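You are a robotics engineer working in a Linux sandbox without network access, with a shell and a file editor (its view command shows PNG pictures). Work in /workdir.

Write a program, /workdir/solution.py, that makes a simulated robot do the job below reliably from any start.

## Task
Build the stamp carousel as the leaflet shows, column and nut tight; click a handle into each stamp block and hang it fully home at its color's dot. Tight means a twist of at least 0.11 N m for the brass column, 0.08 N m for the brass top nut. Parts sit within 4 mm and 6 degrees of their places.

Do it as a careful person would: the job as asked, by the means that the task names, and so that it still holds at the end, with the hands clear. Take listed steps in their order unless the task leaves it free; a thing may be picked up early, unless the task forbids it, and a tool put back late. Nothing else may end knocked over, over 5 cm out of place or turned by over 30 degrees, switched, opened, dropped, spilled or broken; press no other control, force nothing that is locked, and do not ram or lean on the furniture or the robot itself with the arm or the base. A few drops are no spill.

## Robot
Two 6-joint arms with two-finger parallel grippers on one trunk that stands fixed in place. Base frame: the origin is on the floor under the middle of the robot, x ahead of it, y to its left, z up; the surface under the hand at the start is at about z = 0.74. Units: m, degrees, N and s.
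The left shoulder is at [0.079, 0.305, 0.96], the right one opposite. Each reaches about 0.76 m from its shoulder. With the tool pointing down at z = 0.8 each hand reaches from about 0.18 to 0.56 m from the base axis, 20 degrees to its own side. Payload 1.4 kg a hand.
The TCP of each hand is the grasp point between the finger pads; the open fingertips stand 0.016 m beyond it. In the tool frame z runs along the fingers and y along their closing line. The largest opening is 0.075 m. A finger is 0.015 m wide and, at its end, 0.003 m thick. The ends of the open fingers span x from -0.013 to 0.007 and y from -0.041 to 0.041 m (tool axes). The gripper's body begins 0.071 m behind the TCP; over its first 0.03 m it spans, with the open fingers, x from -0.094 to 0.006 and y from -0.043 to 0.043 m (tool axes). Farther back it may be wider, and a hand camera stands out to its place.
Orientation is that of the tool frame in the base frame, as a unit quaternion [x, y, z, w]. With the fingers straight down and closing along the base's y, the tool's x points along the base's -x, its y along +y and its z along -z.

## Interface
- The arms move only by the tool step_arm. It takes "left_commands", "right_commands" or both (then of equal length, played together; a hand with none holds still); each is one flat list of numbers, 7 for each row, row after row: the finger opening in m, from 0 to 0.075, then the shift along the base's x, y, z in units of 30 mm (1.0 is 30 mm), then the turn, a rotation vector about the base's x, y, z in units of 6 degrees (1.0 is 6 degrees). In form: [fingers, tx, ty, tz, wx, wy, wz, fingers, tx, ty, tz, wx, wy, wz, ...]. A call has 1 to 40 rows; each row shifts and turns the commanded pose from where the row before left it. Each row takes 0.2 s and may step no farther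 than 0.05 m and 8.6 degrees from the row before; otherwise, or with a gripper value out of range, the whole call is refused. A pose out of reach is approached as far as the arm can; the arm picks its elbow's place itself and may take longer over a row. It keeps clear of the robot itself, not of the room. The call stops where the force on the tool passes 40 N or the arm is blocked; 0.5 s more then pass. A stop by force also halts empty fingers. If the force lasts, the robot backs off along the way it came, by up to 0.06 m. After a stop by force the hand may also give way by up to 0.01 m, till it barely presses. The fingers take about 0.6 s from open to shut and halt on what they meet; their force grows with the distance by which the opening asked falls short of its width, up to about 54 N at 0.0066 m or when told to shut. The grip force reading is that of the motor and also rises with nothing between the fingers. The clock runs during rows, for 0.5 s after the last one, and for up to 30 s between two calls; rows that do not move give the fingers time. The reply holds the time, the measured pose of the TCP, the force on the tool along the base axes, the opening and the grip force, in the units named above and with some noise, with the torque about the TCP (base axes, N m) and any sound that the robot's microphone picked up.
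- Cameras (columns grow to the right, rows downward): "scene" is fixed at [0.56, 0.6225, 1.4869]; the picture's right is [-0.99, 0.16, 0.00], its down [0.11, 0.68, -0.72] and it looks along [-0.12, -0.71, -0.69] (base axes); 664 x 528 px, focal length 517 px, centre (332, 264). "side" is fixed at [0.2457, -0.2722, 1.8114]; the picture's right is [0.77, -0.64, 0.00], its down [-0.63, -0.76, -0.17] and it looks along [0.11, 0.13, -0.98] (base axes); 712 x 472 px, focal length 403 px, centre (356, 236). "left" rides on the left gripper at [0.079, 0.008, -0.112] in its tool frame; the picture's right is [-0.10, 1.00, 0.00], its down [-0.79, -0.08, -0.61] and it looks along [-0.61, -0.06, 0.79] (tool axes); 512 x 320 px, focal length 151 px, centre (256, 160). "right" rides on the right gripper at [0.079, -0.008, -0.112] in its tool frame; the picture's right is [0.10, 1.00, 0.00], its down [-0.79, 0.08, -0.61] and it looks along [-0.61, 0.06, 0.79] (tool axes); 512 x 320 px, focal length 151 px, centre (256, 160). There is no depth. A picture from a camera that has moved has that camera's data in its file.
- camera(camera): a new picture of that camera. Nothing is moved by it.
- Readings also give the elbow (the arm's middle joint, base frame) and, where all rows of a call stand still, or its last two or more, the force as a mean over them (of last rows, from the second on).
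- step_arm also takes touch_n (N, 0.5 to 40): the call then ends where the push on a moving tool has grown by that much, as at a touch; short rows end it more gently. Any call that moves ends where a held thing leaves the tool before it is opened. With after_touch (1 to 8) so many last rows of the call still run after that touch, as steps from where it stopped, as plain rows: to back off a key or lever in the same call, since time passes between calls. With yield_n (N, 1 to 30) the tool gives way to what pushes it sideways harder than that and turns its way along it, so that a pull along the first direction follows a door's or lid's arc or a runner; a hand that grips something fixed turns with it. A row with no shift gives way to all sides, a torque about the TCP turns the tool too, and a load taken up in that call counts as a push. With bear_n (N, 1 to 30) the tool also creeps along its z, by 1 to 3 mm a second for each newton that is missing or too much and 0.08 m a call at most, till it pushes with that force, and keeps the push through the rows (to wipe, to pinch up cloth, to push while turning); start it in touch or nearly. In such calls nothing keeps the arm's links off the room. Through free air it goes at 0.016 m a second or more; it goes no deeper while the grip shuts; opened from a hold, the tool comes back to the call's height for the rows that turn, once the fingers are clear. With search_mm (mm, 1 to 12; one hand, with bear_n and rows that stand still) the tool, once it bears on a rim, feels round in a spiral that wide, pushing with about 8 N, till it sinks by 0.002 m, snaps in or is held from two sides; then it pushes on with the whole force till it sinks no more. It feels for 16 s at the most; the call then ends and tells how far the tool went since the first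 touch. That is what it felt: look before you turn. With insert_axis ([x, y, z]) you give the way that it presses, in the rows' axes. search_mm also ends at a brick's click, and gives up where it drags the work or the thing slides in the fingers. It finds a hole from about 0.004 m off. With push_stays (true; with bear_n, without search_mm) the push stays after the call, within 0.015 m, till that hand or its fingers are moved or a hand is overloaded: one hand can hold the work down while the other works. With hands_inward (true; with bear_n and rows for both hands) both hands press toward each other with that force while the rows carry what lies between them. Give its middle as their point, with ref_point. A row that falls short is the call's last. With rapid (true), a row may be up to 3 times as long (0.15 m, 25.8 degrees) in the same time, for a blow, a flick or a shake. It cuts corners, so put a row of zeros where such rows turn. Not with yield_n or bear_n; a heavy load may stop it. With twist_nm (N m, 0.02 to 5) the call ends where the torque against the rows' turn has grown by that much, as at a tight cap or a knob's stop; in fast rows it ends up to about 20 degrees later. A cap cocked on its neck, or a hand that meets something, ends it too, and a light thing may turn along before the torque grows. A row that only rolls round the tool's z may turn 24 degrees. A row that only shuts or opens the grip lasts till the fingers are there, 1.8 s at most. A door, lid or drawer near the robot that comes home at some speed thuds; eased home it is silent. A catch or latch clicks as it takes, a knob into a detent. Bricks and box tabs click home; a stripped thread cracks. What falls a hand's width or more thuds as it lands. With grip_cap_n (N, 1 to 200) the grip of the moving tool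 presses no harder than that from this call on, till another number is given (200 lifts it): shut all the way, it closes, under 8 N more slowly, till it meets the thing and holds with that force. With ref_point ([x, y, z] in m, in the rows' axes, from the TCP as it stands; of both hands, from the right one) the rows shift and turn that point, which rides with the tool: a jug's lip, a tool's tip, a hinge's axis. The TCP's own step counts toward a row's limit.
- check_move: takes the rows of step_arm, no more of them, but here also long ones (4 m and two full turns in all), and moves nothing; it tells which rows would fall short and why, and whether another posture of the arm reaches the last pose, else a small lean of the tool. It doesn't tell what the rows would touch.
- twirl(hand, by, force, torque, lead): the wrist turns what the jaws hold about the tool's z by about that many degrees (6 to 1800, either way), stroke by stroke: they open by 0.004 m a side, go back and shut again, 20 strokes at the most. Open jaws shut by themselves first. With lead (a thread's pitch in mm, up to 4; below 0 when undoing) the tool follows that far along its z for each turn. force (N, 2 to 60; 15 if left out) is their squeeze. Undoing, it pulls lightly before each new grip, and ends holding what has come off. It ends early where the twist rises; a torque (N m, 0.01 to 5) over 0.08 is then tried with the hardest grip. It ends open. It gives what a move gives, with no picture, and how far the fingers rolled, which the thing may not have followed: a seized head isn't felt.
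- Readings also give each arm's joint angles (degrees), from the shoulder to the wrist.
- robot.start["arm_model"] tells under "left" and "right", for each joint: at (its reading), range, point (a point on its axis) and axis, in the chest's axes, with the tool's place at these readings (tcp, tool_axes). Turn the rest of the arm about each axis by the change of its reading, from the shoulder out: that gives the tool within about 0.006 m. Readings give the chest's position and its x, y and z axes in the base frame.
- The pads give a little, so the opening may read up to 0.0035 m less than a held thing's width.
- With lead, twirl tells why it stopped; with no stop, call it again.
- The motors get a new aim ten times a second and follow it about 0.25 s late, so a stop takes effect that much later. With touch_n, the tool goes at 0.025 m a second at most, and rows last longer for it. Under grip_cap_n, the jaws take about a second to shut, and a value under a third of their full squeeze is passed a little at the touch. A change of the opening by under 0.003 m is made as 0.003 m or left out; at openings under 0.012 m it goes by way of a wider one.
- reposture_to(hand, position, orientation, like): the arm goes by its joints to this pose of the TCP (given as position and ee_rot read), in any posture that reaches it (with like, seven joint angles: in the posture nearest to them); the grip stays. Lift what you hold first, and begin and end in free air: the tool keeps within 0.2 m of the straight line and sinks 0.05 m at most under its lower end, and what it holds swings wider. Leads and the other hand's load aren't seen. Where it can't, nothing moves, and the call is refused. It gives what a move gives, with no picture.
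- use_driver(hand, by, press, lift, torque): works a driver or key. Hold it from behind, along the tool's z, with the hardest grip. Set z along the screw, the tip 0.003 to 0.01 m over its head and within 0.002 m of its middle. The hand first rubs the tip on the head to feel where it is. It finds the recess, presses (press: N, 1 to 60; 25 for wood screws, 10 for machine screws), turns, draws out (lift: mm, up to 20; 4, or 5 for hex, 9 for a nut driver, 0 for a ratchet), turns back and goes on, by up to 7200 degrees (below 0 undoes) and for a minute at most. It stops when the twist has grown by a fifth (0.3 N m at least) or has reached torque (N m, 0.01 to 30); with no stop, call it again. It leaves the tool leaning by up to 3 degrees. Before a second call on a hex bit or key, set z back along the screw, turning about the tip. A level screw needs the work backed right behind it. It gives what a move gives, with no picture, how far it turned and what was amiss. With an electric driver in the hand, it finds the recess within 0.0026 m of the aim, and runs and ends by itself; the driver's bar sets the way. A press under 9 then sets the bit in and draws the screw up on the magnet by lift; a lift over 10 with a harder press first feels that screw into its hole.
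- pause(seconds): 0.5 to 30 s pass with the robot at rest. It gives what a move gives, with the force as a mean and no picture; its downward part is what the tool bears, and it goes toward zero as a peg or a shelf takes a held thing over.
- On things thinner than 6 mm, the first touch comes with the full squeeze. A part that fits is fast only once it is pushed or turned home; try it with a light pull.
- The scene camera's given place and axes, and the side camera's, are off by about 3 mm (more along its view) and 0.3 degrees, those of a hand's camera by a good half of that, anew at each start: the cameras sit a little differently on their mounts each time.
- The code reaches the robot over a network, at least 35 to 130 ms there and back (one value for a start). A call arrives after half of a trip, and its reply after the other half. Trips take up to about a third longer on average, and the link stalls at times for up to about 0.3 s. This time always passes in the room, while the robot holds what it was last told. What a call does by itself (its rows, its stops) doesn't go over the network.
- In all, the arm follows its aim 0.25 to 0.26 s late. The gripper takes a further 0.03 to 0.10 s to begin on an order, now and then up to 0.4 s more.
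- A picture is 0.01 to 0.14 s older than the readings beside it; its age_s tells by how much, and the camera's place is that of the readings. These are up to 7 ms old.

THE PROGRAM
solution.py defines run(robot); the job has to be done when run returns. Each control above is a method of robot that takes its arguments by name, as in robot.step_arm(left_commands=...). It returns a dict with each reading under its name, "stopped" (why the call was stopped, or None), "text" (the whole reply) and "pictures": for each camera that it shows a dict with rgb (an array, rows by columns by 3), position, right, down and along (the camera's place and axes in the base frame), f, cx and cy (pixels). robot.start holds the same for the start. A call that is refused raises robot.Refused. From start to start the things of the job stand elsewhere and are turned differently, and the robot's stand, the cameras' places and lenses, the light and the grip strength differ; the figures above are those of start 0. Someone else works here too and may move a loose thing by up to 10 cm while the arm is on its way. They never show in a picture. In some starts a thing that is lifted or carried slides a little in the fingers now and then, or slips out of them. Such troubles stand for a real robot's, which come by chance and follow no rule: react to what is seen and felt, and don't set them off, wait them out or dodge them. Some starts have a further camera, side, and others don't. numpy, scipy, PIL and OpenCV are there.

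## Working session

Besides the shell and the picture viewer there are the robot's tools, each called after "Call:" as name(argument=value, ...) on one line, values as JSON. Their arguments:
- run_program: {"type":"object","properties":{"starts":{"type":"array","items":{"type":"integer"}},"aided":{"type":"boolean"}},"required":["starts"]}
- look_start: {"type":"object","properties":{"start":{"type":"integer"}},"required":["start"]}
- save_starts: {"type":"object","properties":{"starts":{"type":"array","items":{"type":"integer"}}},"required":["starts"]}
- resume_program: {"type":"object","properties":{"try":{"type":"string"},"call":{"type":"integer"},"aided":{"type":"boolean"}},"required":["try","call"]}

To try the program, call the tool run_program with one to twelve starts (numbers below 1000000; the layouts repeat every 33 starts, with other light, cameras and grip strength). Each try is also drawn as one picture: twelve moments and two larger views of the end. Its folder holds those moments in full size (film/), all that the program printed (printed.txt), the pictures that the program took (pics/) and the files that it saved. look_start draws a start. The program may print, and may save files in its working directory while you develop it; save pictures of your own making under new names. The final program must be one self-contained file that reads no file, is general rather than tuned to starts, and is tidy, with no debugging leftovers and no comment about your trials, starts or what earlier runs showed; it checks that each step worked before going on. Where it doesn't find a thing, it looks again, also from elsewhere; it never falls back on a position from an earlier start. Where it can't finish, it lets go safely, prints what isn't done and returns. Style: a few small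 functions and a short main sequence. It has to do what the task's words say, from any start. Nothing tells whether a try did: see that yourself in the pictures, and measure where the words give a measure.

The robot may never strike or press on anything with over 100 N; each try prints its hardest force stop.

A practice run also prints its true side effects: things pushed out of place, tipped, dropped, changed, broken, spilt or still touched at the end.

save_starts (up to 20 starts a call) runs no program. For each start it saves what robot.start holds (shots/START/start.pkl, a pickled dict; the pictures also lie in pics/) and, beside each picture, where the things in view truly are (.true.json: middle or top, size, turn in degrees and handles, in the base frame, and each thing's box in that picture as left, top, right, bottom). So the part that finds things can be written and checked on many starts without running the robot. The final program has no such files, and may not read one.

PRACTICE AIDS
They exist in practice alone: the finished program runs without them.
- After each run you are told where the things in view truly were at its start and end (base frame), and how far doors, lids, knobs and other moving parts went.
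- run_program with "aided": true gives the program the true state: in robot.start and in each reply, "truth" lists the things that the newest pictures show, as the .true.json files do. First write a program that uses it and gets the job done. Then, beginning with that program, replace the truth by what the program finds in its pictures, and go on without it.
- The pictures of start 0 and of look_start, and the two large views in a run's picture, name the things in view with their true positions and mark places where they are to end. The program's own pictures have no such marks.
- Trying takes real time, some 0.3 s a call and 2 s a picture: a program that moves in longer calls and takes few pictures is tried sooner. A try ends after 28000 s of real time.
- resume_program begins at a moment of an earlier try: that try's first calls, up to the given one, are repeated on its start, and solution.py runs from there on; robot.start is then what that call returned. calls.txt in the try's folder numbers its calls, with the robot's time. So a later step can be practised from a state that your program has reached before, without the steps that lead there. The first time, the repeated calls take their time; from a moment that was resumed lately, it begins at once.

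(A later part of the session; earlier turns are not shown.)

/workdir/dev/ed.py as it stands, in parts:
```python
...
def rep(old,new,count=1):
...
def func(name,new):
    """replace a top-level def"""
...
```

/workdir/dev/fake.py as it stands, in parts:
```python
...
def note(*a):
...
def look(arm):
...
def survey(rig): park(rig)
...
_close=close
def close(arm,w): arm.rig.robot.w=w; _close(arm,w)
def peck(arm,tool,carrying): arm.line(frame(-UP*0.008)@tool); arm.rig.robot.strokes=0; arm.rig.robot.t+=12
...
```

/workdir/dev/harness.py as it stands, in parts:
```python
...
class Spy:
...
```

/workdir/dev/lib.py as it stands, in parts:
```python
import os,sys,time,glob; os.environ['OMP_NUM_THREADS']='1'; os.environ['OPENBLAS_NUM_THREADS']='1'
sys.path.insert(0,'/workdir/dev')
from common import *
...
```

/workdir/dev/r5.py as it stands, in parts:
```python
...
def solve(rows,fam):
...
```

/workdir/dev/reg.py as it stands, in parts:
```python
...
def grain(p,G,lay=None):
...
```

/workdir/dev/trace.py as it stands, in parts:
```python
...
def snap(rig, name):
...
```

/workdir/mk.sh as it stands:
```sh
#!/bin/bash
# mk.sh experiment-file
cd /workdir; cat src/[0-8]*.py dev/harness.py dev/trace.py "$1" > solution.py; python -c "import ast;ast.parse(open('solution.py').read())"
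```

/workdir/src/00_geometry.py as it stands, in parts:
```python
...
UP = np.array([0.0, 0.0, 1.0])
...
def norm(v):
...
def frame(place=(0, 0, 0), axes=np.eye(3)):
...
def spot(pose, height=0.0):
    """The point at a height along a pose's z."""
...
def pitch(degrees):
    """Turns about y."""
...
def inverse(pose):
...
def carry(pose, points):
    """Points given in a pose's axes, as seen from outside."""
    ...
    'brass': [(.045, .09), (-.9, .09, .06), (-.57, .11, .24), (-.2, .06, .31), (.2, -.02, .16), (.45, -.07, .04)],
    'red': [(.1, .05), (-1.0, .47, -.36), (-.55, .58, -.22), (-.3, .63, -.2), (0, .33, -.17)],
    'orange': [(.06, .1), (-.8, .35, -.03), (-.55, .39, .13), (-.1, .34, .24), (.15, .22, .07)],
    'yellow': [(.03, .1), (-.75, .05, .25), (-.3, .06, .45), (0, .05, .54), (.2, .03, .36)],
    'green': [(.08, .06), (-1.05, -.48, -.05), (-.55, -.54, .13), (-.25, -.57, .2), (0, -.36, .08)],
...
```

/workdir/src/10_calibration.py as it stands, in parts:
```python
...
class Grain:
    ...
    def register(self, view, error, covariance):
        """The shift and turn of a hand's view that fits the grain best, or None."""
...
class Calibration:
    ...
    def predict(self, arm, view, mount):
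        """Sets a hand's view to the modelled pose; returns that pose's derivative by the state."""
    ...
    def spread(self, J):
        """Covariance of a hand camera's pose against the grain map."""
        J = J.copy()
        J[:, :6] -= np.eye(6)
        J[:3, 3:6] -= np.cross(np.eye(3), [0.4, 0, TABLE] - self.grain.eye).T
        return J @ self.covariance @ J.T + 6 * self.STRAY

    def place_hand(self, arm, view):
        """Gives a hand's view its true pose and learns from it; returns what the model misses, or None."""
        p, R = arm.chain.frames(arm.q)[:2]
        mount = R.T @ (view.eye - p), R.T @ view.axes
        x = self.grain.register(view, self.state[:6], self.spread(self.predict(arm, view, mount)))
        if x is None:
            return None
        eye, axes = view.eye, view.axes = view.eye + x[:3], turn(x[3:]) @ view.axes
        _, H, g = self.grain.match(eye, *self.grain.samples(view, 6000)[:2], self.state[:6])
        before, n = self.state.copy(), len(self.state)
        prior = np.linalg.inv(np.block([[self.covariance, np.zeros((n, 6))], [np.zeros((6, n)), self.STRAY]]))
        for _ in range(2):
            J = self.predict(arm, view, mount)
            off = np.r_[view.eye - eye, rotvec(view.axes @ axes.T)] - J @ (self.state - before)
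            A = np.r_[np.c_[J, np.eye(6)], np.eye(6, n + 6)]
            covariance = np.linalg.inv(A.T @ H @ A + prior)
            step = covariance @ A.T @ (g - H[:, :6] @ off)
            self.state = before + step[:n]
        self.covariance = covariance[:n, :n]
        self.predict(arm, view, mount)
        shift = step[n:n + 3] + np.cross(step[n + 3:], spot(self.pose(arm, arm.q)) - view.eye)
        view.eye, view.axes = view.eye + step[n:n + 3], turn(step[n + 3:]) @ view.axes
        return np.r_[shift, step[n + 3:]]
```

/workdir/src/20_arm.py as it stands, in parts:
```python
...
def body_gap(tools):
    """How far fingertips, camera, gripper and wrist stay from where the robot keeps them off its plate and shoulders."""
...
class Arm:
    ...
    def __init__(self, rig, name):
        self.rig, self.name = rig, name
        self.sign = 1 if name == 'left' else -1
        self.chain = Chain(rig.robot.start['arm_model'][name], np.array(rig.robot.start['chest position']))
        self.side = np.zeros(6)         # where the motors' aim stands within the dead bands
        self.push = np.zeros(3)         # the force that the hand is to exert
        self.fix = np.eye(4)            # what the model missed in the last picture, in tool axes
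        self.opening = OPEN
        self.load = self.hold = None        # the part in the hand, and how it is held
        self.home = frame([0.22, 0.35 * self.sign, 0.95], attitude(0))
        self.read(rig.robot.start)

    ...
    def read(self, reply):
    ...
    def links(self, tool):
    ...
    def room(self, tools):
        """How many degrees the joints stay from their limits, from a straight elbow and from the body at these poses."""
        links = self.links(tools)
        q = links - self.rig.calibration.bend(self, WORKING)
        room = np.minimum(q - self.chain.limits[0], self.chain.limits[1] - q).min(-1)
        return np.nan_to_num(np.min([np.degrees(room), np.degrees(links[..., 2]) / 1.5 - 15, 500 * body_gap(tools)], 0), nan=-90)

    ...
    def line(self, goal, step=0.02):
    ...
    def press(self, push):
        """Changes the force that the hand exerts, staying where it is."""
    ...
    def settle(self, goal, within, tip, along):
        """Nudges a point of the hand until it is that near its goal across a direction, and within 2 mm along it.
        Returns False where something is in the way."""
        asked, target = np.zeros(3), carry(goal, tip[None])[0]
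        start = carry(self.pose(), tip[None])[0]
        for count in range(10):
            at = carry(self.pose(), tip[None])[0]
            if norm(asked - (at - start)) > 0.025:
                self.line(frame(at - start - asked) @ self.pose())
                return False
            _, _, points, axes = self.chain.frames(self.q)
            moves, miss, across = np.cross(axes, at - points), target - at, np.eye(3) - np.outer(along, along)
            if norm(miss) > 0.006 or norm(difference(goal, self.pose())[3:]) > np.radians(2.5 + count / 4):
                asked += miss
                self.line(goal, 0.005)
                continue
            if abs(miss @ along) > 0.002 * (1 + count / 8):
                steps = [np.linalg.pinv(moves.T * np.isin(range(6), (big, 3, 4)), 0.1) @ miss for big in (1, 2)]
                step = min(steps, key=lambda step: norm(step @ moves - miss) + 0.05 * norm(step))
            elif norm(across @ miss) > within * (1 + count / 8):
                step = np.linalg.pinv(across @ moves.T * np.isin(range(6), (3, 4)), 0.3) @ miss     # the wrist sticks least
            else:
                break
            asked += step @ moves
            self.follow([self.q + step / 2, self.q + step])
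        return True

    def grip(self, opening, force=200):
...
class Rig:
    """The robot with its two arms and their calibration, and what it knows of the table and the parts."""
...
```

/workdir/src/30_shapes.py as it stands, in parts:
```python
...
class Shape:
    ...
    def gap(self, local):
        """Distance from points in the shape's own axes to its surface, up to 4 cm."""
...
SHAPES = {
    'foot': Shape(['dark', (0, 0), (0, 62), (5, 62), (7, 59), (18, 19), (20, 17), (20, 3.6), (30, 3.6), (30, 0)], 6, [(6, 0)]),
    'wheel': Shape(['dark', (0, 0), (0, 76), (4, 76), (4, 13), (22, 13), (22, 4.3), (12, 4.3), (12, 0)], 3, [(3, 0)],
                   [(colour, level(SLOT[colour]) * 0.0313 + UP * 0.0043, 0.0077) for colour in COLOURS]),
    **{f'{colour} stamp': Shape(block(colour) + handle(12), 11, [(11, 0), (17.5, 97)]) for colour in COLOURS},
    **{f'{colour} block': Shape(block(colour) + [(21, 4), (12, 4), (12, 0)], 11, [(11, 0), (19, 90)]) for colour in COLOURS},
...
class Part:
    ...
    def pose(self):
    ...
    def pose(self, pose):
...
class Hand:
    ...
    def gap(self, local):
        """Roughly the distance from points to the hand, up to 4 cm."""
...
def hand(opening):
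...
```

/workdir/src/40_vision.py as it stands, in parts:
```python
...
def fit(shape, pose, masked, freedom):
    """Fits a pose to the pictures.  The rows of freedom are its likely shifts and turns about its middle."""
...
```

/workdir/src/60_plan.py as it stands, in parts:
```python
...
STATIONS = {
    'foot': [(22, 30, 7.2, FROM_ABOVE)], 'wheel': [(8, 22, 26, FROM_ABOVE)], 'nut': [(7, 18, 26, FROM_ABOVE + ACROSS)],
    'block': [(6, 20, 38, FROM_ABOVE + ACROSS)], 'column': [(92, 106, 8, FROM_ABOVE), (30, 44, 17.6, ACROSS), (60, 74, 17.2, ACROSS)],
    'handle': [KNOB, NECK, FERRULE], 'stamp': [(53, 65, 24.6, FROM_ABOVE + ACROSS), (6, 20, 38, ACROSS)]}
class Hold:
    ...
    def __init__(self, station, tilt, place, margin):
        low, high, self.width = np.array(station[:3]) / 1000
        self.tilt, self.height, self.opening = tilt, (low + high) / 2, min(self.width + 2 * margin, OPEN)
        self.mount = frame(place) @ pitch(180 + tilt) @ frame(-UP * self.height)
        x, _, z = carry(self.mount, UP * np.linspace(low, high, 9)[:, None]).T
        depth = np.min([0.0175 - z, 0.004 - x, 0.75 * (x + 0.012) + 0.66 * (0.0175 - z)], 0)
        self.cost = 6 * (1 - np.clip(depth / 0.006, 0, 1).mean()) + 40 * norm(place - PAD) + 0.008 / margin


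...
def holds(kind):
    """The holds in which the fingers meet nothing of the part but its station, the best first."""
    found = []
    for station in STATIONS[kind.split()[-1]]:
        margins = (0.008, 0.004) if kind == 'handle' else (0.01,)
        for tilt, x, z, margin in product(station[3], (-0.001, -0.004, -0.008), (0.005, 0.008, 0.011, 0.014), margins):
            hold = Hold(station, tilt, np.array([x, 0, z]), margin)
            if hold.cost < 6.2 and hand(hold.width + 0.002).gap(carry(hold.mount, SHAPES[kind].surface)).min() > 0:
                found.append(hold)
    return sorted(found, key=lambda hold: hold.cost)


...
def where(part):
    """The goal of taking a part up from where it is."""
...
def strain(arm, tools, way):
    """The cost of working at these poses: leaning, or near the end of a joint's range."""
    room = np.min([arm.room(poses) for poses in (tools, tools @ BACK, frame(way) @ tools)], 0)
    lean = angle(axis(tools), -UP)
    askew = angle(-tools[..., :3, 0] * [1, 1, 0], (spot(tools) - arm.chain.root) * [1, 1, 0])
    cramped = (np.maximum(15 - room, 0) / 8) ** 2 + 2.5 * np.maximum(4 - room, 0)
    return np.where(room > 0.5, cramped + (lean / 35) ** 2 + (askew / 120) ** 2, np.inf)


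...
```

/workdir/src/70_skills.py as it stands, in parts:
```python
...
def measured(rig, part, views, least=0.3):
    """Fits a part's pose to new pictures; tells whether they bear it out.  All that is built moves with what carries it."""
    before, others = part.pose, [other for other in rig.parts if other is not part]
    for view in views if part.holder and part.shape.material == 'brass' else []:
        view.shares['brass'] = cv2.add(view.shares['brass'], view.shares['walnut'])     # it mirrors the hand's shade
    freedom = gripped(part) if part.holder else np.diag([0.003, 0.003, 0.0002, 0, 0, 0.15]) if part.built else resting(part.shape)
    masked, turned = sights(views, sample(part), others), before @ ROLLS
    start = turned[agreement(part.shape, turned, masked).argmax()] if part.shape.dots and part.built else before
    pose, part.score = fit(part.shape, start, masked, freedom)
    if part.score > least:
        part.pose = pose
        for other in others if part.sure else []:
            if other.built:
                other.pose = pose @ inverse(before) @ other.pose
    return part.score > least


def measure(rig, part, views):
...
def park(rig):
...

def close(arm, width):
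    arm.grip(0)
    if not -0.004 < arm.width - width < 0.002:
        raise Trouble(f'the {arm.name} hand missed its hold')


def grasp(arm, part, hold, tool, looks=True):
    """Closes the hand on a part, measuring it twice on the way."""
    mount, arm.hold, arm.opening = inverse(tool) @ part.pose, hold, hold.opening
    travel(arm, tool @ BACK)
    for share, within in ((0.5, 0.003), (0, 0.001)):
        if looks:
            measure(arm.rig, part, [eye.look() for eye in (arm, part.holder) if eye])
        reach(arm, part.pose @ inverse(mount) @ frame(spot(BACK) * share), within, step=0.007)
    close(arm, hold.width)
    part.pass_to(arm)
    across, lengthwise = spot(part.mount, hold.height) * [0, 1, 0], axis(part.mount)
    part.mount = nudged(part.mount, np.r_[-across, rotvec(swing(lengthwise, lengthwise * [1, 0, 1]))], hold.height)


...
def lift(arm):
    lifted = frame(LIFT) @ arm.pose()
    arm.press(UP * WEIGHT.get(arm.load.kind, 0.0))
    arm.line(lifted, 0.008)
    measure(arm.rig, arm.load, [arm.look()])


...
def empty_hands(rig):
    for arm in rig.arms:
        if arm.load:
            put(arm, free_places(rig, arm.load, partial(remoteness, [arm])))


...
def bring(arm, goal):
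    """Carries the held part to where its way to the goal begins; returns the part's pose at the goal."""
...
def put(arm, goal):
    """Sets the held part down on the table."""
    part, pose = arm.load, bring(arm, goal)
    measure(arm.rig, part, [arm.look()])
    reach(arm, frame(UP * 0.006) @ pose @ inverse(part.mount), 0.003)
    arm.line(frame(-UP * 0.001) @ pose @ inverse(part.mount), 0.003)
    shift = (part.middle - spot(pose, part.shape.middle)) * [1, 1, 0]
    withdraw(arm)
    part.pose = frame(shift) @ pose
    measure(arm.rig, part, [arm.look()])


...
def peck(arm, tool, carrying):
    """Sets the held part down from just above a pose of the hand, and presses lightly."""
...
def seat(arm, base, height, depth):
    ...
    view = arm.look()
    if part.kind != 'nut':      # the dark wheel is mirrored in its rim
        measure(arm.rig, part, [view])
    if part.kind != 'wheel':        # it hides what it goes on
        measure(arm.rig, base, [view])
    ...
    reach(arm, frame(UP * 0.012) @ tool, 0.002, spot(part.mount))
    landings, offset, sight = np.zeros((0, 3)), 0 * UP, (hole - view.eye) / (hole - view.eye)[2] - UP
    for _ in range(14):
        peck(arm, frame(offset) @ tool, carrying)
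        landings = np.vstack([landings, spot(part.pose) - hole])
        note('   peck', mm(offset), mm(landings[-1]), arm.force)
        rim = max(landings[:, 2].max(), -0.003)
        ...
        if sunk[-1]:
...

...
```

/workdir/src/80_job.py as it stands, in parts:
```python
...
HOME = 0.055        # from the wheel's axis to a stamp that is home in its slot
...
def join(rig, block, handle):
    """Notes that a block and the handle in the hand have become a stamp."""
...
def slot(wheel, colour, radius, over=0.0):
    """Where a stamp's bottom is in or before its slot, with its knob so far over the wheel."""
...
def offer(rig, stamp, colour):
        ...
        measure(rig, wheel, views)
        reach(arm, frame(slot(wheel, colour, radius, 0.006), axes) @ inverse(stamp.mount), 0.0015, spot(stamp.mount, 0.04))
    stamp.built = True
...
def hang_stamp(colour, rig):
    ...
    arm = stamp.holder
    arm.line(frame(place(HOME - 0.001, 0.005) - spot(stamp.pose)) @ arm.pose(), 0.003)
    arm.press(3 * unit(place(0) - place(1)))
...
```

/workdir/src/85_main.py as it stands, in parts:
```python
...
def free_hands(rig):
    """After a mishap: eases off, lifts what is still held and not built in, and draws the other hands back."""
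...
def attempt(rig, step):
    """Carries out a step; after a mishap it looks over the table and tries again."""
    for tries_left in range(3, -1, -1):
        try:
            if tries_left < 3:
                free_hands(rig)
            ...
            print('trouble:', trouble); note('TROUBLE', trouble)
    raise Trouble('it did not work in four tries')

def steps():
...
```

View /workdir/tmp/n1.png

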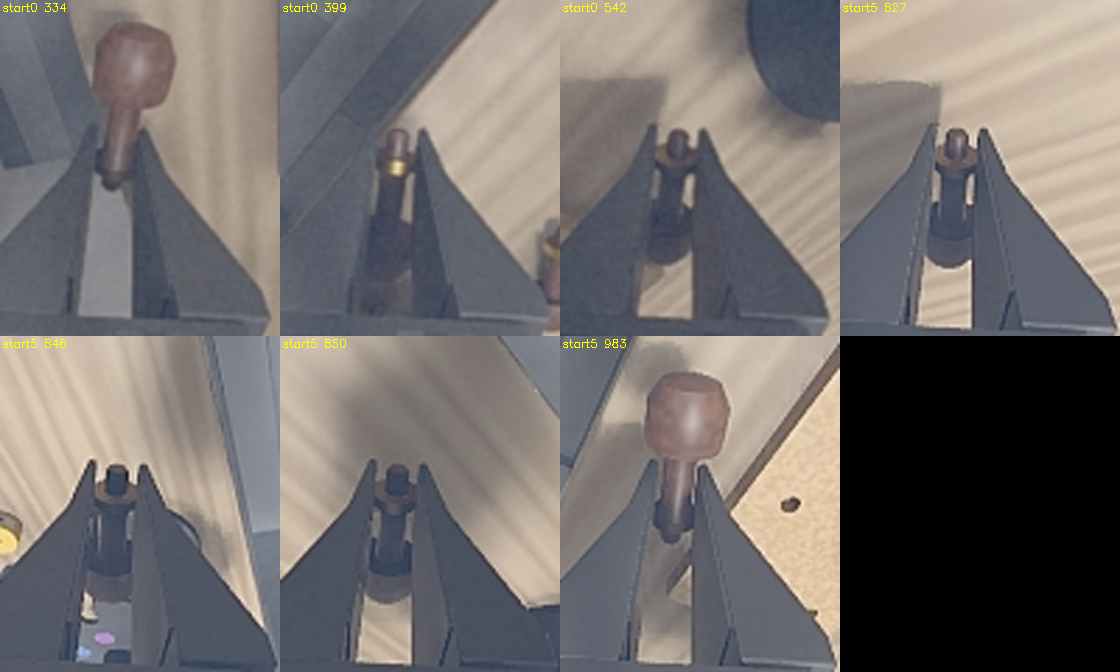

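```bash
cd /workdir; cp -r src old/src_$(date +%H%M); cat > /tmp/p.py <<'EOF'
import sys; sys.path.insert(0,'/workdir/dev')
from ed import *
# palette
rep("'red': [(.1, .05), (-1.0, .47, -.36),","'red': [(.1, .05), (-1.1, .35, -.38), (-.8, .48, -.31),")
rep("'orange': [(.06, .1), (-.8, .35, -.03),","'orange': [(.06, .1), (-1.0, .2, -.22), (-.75, .35, -.03),")
rep("'yellow': [(.03, .1), (-.75, .05, .25),","'yellow': [(.03, .1), (-1.0, 0, -.08), (-.68, .05, .23),")
# registration
rep('''        x = self.grain.register(view, self.state[:6], self.spread(self.predict(arm, view, mount)))
        if x is None:
            return None
''','''        J = self.predict(arm, view, mount)
        for stray in (self.STRAY, 30 * self.STRAY):     # a stretched arm lies farther off the model
            x = self.grain.register(view, self.state[:6], self.spread(J) + 6 * stray)
            if x is not None:
                break
        else:
            return None
''')
rep("return J @ self.covariance @ J.T + 6 * self.STRAY","return J @ self.covariance @ J.T")
rep("[np.zeros((6, n)), self.STRAY]]))","[np.zeros((6, n)), stray]]))")
rep("""        return np.nan_to_num(np.min([np.degrees(room), np.degrees(links[..., 2]) / 1.5 - 15, 500 * body_gap(tools)], 0), nan=-90)""",
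"""        elbow = np.degrees(np.minimum(links, self.chain.solve(tools))[..., 2])
        return np.nan_to_num(np.min([np.degrees(room), (elbow - 22) / 2.5, 500 * body_gap(tools)], 0), nan=-90)""")
rep('''                self.line(frame(at - start - asked) @ self.pose())
                return False
''','''                self.line(frame(at - start - asked) @ self.pose())
                return norm(target - at) < 0.007
''')
rep("        self.load = self.hold = None        # the part in the hand, and how it is held\n","        self.load = self.hold = None        # the part in the hand, and how it is held\n        self.mishaps = np.zeros((0, 4, 4))      # poses at which something went wrong\n")
rep('''    return np.where(room > 0.5, cramped + (lean / 35) ** 2 + (askew / 120) ** 2, np.inf)''',
'''    again = sum((norm(spot(tools) - spot(pose)) < 0.07) & (norm(tools[..., :3, :3] - pose[:3, :3]).max(-1) < 0.5) for pose in arm.mishaps)
    return np.where(room > 0.5, cramped + (lean / 35) ** 2 + (askew / 120) ** 2 + 1.5 * again, np.inf)''')
rep("self.mishaps = np.zeros((0, 4, 4))      #","self.mishaps = []       #")
rep('''    """The cost of working at these poses: leaning, or near the end of a joint's range."""''','''    """The cost of working at these poses: leaning, near the end of a joint's range, or just as it went wrong before."""''')
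rep('''    for arm in rig.arms:
        arm.press(0 * UP)
''','''    for arm in rig.arms:
        arm.mishaps.append(arm.pose())
        arm.press(0 * UP)
''')
rep('''        self.mount = frame(place) @ pitch(180 + tilt)''','''        self.force = 12 if high - low < 0.006 else 200      # a narrow rim topples under a hard squeeze
        self.mount = frame(place) @ pitch(180 + tilt)''')
rep('''            if hold.cost < 6.2 and hand(hold.width + 0.002).gap(carry(hold.mount, SHAPES[kind].surface)).min() > 0:
                found.append(hold)''','''            hold.cost += 1000 * max(0.0035 - shape.gap(carry(inverse(hold.mount), hand(hold.opening).surface)).min(), 0)
            if hold.cost < 6.2 and hand(hold.width + 0.002).gap(carry(hold.mount, shape.surface)).min() > 0:
                found.append(hold)''')
rep('''    found = []
    for station in STATIONS''','''    shape, found = SHAPES[kind], []
    for station in STATIONS''')
rep('''def close(arm, width):
    arm.grip(0)''','''def close(arm, width, force=200):
    arm.grip(0, force)''')
rep("close(arm, hold.width)","close(arm, hold.width, hold.force)")
rep('''    arm.line(lifted, 0.008)
    measure(arm.rig, arm.load, [arm.look()])''','''    arm.line(lifted, 0.008)
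    measured(arm.rig, arm.load, [arm.look()])''')
rep('''    part, pose = arm.load, bring(arm, goal)
    measure(arm.rig, part, [arm.look()])''','''    part, pose = arm.load, bring(arm, goal)
    measured(arm.rig, part, [arm.look()])''')
rep('''    pose, part.score = fit(part.shape, start, masked, freedom)
''','''    pose, part.score = fit(part.shape, start, masked, freedom)
    if norm(spot(pose) - spot(start)) > 0.002:
        pose, part.score = fit(part.shape, pose, masked, freedom)
''')
rep('''    if part.kind != 'nut':      # the dark wheel is mirrored in its rim
        measure(arm.rig, part, [view])
''','''    measure(arm.rig, part, [view])
''')
rep('''    landings, offset, sight = np.zeros((0, 3)), 0 * UP, (hole - view.eye) / (hole - view.eye)[2] - UP
    for _ in range(14):
        peck(arm, frame(offset) @ tool, carrying)
        landings = np.vstack([landings, spot(part.pose) - hole])
''','''    landings, offset, drift, sight = np.zeros((0, 3)), 0 * UP, 0 * UP, (hole - view.eye) / (hole - view.eye)[2] - UP
    for _ in range(14):
        peck(arm, frame(offset - drift) @ tool, carrying)
        landings = np.vstack([landings, spot(part.pose) - hole])
        drift = drift + (landings[-1] - offset) * [1, 1, 0] / (len(landings) + 1)
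''')
rep("slot(wheel, colour, radius, 0.006), axes)","slot(wheel, colour, radius, 0.007), axes)")
rep("place(HOME - 0.001, 0.005) - spot(stamp.pose)","place(HOME - 0.001, 0.006) - spot(stamp.pose)")
rep("for tries_left in range(3, -1, -1):","for tries in range(6):")
rep("if tries_left < 3:","if tries:")
rep("in four tries","in six tries")
EOF
python /tmp/p.py; cd dev; python - <<'EOF'
exec(open('/workdir/dev/lib.py').read())
for k in ('foot','wheel','nut','red block','column','handle','red stamp'):
    d={}
    for h in holds(k): d.setdefault((round(h.height*1e3),h.tilt),h)
    print(k,' '.join('s%d/%d@%s:%.1f'%(*key,','.join('%.0f'%x for x in spot(h.mount,h.height)[::2]*1e3),h.cost) for key,h in sorted(d.items())))
EOF
```

```text
foot s26/-15@-8,14:5.7 s26/0@-4,14:4.7 s26/10@-1,14:5.6
wheel s15/-30@-8,11:2.6 s15/-15@-8,11:2.6 s15/0@-4,11:2.6 s15/10@-4,11:2.9 s15/20@-1,11:3.1 s15/30@-1,11:3.3 s15/40@-1,11:3.5 s15/47@-1,11:3.5 s15/53@-1,11:3.4
nut s12/-135@-8,5:1.0 s12/-120@-8,8:1.0 s12/-105@-8,8:1.0 s12/-90@-8,5:1.0 s12/-75@-8,5:1.0 s12/-60@-8,5:1.0 s12/-30@-8,5:1.0 s12/-15@-4,5:0.9 s12/0@-4,5:0.9 s12/10@-4,5:0.9 s12/20@-4,5:0.9 s12/30@-4,8:0.9 s12/40@-8,5:1.0 s12/45@-8,5:1.0 s12/47@-8,8:1.0 s12/53@-8,8:1.0 s12/60@-8,8:1.0 s12/75@-8,8:1.0 s12/90@-8,5:1.0 s12/105@-8,5:1.0 s12/120@-8,5:1.0
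red block s13/-135@-8,5:1.0 s13/-120@-8,8:1.0 s13/-105@-8,5:1.1 s13/-90@-8,5:1.1 s13/-75@-8,5:1.2 s13/-60@-8,5:1.2 s13/-30@-8,5:1.2 s13/-15@-4,5:0.9 s13/0@-4,5:1.0 s13/10@-4,5:1.0 s13/20@-4,5:1.0 s13/30@-8,5:1.0 s13/40@-8,5:1.0 s13/45@-8,5:1.0 s13/47@-8,5:1.0 s13/53@-8,5:1.0 s13/60@-8,8:1.0 s13/75@-8,5:1.1 s13/90@-8,5:1.1 s13/105@-8,5:1.2 s13/120@-8,5:1.2
column s37/-105@-8,8:1.1 s37/-90@-8,5:1.1 s37/-75@-8,5:1.2 s37/-60@-8,5:1.2 s37/60@-8,14:4.4 s37/75@-8,5:1.1 s37/90@-8,5:1.1 s37/105@-8,5:1.2 s37/120@-8,5:1.2 s67/-120@-8,14:4.4 s67/-105@-4,8:1.8 s67/-90@-8,8:1.4 s67/-75@-4,8:1.8 s67/-60@-1,8:3.0 s67/90@-8,11:2.0 s67/105@-8,8:1.5 s67/120@-8,5:1.2 s99/-30@-8,8:1.5 s99/-15@-4,8:1.3 s99/0@-8,5:1.3 s99/10@-4,8:1.4 s99/20@-4,8:1.3 s99/30@-4,8:1.4 s99/40@-4,8:1.8 s99/47@-4,8:1.8 s99/53@-4,8:1.6
handle s11/-135@-4,8:1.0 s11/-120@-4,8:1.0 s11/-105@-4,8:1.0 s11/-90@-4,8:1.0 s11/-75@-4,8:1.0 s11/-60@-4,8:1.0 s11/75@-4,11:1.1 s11/90@-4,8:1.0 s11/105@-4,8:1.0 s11/120@-4,8:1.0 s22/-75@-8,14:3.9 s22/105@-1,14:4.6 s22/120@-1,8:2.9 s47/-135@-8,5:1.2 s47/-120@-8,8:1.2 s47/-105@-8,8:1.2 s47/-90@-8,5:1.2 s47/-75@-8,5:1.2 s47/-60@-8,5:1.3 s47/-30@-8,5:1.2 s47/-15@-4,5:1.1 s47/0@-4,5:1.1 s47/10@-4,5:1.1 s47/20@-4,5:1.1 s47/30@-8,5:1.2 s47/40@-8,5:1.2 s47/45@-8,5:1.2 s47/47@-8,5:1.2 s47/53@-8,8:1.2 s47/60@-8,8:1.2 s47/75@-8,8:1.2 s47/90@-8,5:1.2 s47/105@-8,5:1.2 s47/120@-8,5:1.3
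red stamp s13/-135@-8,5:1.0 s13/-120@-8,8:1.0 s13/-105@-8,5:1.1 s13/-90@-8,5:1.1 s13/-75@-8,5:1.2 s13/-60@-8,5:1.2 s13/40@-8,5:1.0 s13/45@-8,5:1.0 s13/60@-8,8:1.0 s13/75@-8,5:1.1 s13/90@-8,5:1.1 s13/105@-8,5:1.2 s13/120@-8,5:1.2 s59/-105@-8,8:1.0 s59/-90@-8,5:1.0 s59/-75@-8,5:1.0 s59/-60@-8,5:1.1 s59/-30@-8,5:1.0 s59/-15@-4,5:0.9 s59/0@-4,5:0.9 s59/10@-4,5:0.9 s59/20@-4,5:0.9 s59/30@-8,5:1.0 s59/40@-8,5:1.0 s59/45@-8,5:1.0 s59/47@-8,5:1.0 s59/53@-8,8:1.0 s59/60@-8,8:1.0 s59/75@-8,8:1.0 s59/90@-8,5:1.0 s59/105@-8,5:1.0 s59/120@-8,5:1.1
```

```bash
cd /workdir; cat > /tmp/p.py <<'EOF'
import sys; sys.path.insert(0,'/workdir/dev')
from ed import *
func('attempt','''def attempt(rig, step):
    """Carries out a step; after a mishap it looks over the table and tries again.  Tells whether it got done."""
    for tries in range(6):
        try:
            if tries:
                free_hands(rig)
                survey(rig)
            step(rig)
            return True
        except Trouble as trouble:
            print('Trouble:', trouble); note('TROUBLE', trouble)
    return False
''')
EOF
python /tmp/p.py; cat >> src/85_main.py <<'EOF'


def run(robot):
    rig, todo = Rig(robot), list(steps())
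    while todo and attempt(rig, todo[0][1]):
        todo.pop(0)
    if todo:
        print('Not done:', '; '.join(name for name, _ in todo))
    for tidy in (free_hands, empty_hands, park) if todo else (park,):
        attempt(rig, tidy)
EOF
cat > dev/e16.py <<'EOF'
_run_steps=steps
def experiment(robot):
    rig=Rig(Spy(robot))
    for i,(name,step) in enumerate(steps()):
        note('=====',name,'call',rig.robot.n,'t',rig.robot.last['time_s'])
        if not attempt(rig,step): print('NOT DONE',name); return
        snap(rig,str(i))
    park(rig); note('END call',rig.robot.n,'t',rig.robot.last['time_s']); print('DONE')
EOF
./mk.sh dev/e16.py; cp -r src old/src_run030; (timeout 280 python dev/fake.py 0 &  timeout 280 python dev/fake.py 10; wait)
```

```text
Traceback (most recent call last):
  File "/workdir/dev/fake.py", line 55, in <module>
    try: step(rig)
         ~~~~^^^^^
  File "/workdir/src/80_job.py", line 32, in stand_foot
    move(rig, foot, Goal(frame(rig.site) @ ROLLS))
    ~~~~^^^^^^^^^^^^^^^^^^^^^^^^^^^^^^^^^^^^^^^^^^
  File "/workdir/src/70_skills.py", line 220, in move
    put(fetch(rig, part, goal), goal)
        ~~~~~^^^^^^^^^^^^^^^^^
  File "/workdir/src/70_skills.py", line 196, in fetch
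    return take(part, steps)
  File "/workdir/dev/fake.py", line 42, in take
    OUT.append(part.kind.split()[0][:3]+('S' if 'stamp' in part.kind else '')+':'+''.join(a.name[0].upper() for a,h in steps)+'%.0f'%COST[id(steps)]); return _take(part,steps)
                                                                                                                                                              ~~~~~^^^^^^^^^^^^
  File "/workdir/src/70_skills.py", line 166, in take
    pick(steps[0][0], part, steps[0][1])
    ~~~~^^^^^^^^^^^^^^^^^^^^^^^^^^^^^^^^
  File "/workdir/src/70_skills.py", line 148, in pick
    grasp(arm, part, hold, tool_for(arm, part, hold.mount, hold.opening, where(part)))
    ~~~~~^^^^^^^^^^^^^^^^^^^^^^^^^^^^^^^^^^^^^^^^^^^^^^^^^^^^^^^^^^^^^^^^^^^^^^^^^^^^^
  File "/workdir/src/70_skills.py", line 118, in grasp
    close(arm, hold.width, hold.force)
    ~~~~~^^^^^^^^^^^^^^^^^^^^^^^^^^^^^
TypeError: close() takes 2 positional arguments but 3 were given
Traceback (most recent call last):
  File "/workdir/dev/fake.py", line 55, in <module>
    try: step(rig)
         ~~~~^^^^^
  File "/workdir/src/80_job.py", line 32, in stand_foot
    move(rig, foot, Goal(frame(rig.site) @ ROLLS))
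    ~~~~^^^^^^^^^^^^^^^^^^^^^^^^^^^^^^^^^^^^^^^^^^
  File "/workdir/src/70_skills.py", line 220, in move
    put(fetch(rig, part, goal), goal)
        ~~~~~^^^^^^^^^^^^^^^^^
  File "/workdir/src/70_skills.py", line 196, in fetch
    return take(part, steps)
  File "/workdir/dev/fake.py", line 42, in take
    OUT.append(part.kind.split()[0][:3]+('S' if 'stamp' in part.kind else '')+':'+''.join(a.name[0].upper() for a,h in steps)+'%.0f'%COST[id(steps)]); return _take(part,steps)
                                                                                                                                                              ~~~~~^^^^^^^^^^^^
  File "/workdir/src/70_skills.py", line 166, in take
    pick(steps[0][0], part, steps[0][1])
    ~~~~^^^^^^^^^^^^^^^^^^^^^^^^^^^^^^^^
  File "/workdir/src/70_skills.py", line 148, in pick
    grasp(arm, part, hold, tool_for(arm, part, hold.mount, hold.opening, where(part)))
    ~~~~~^^^^^^^^^^^^^^^^^^^^^^^^^^^^^^^^^^^^^^^^^^^^^^^^^^^^^^^^^^^^^^^^^^^^^^^^^^^^^
  File "/workdir/src/70_skills.py", line 118, in grasp
    close(arm, hold.width, hold.force)
    ~~~~~^^^^^^^^^^^^^^^^^^^^^^^^^^^^^
TypeError: close() takes 2 positional arguments but 3 were given
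```

```bash
cd /workdir && grep -n "def close" dev/fake.py && sed -i 's/def close(arm,w):/def close(arm,w,f=200):/' dev/fake.py && grep -n "def close" dev/fake.py && (time timeout 280 python dev/fake.py 0 2>&1 | tail -30)
```

```text
35:def close(arm,w): arm.rig.robot.w=w; _close(arm,w)
35:def close(arm,w,f=200): arm.rig.robot.w=w; _close(arm,w)
0 r [ 0.41 -0.11] t1010 cpu110 foo:R5 col:LR15 whe:R4 nut:R2 han:RL3 oraS:L4 red:L3 han:R1 redS:R3 han:RL6 purS:L7 han:RL7 bluS:R5 han:R1 greS:R4 yel:L2 han:R1 yelS:R3
real	1m55.060s
user	1m52.920s
sys	0m0.417s
```

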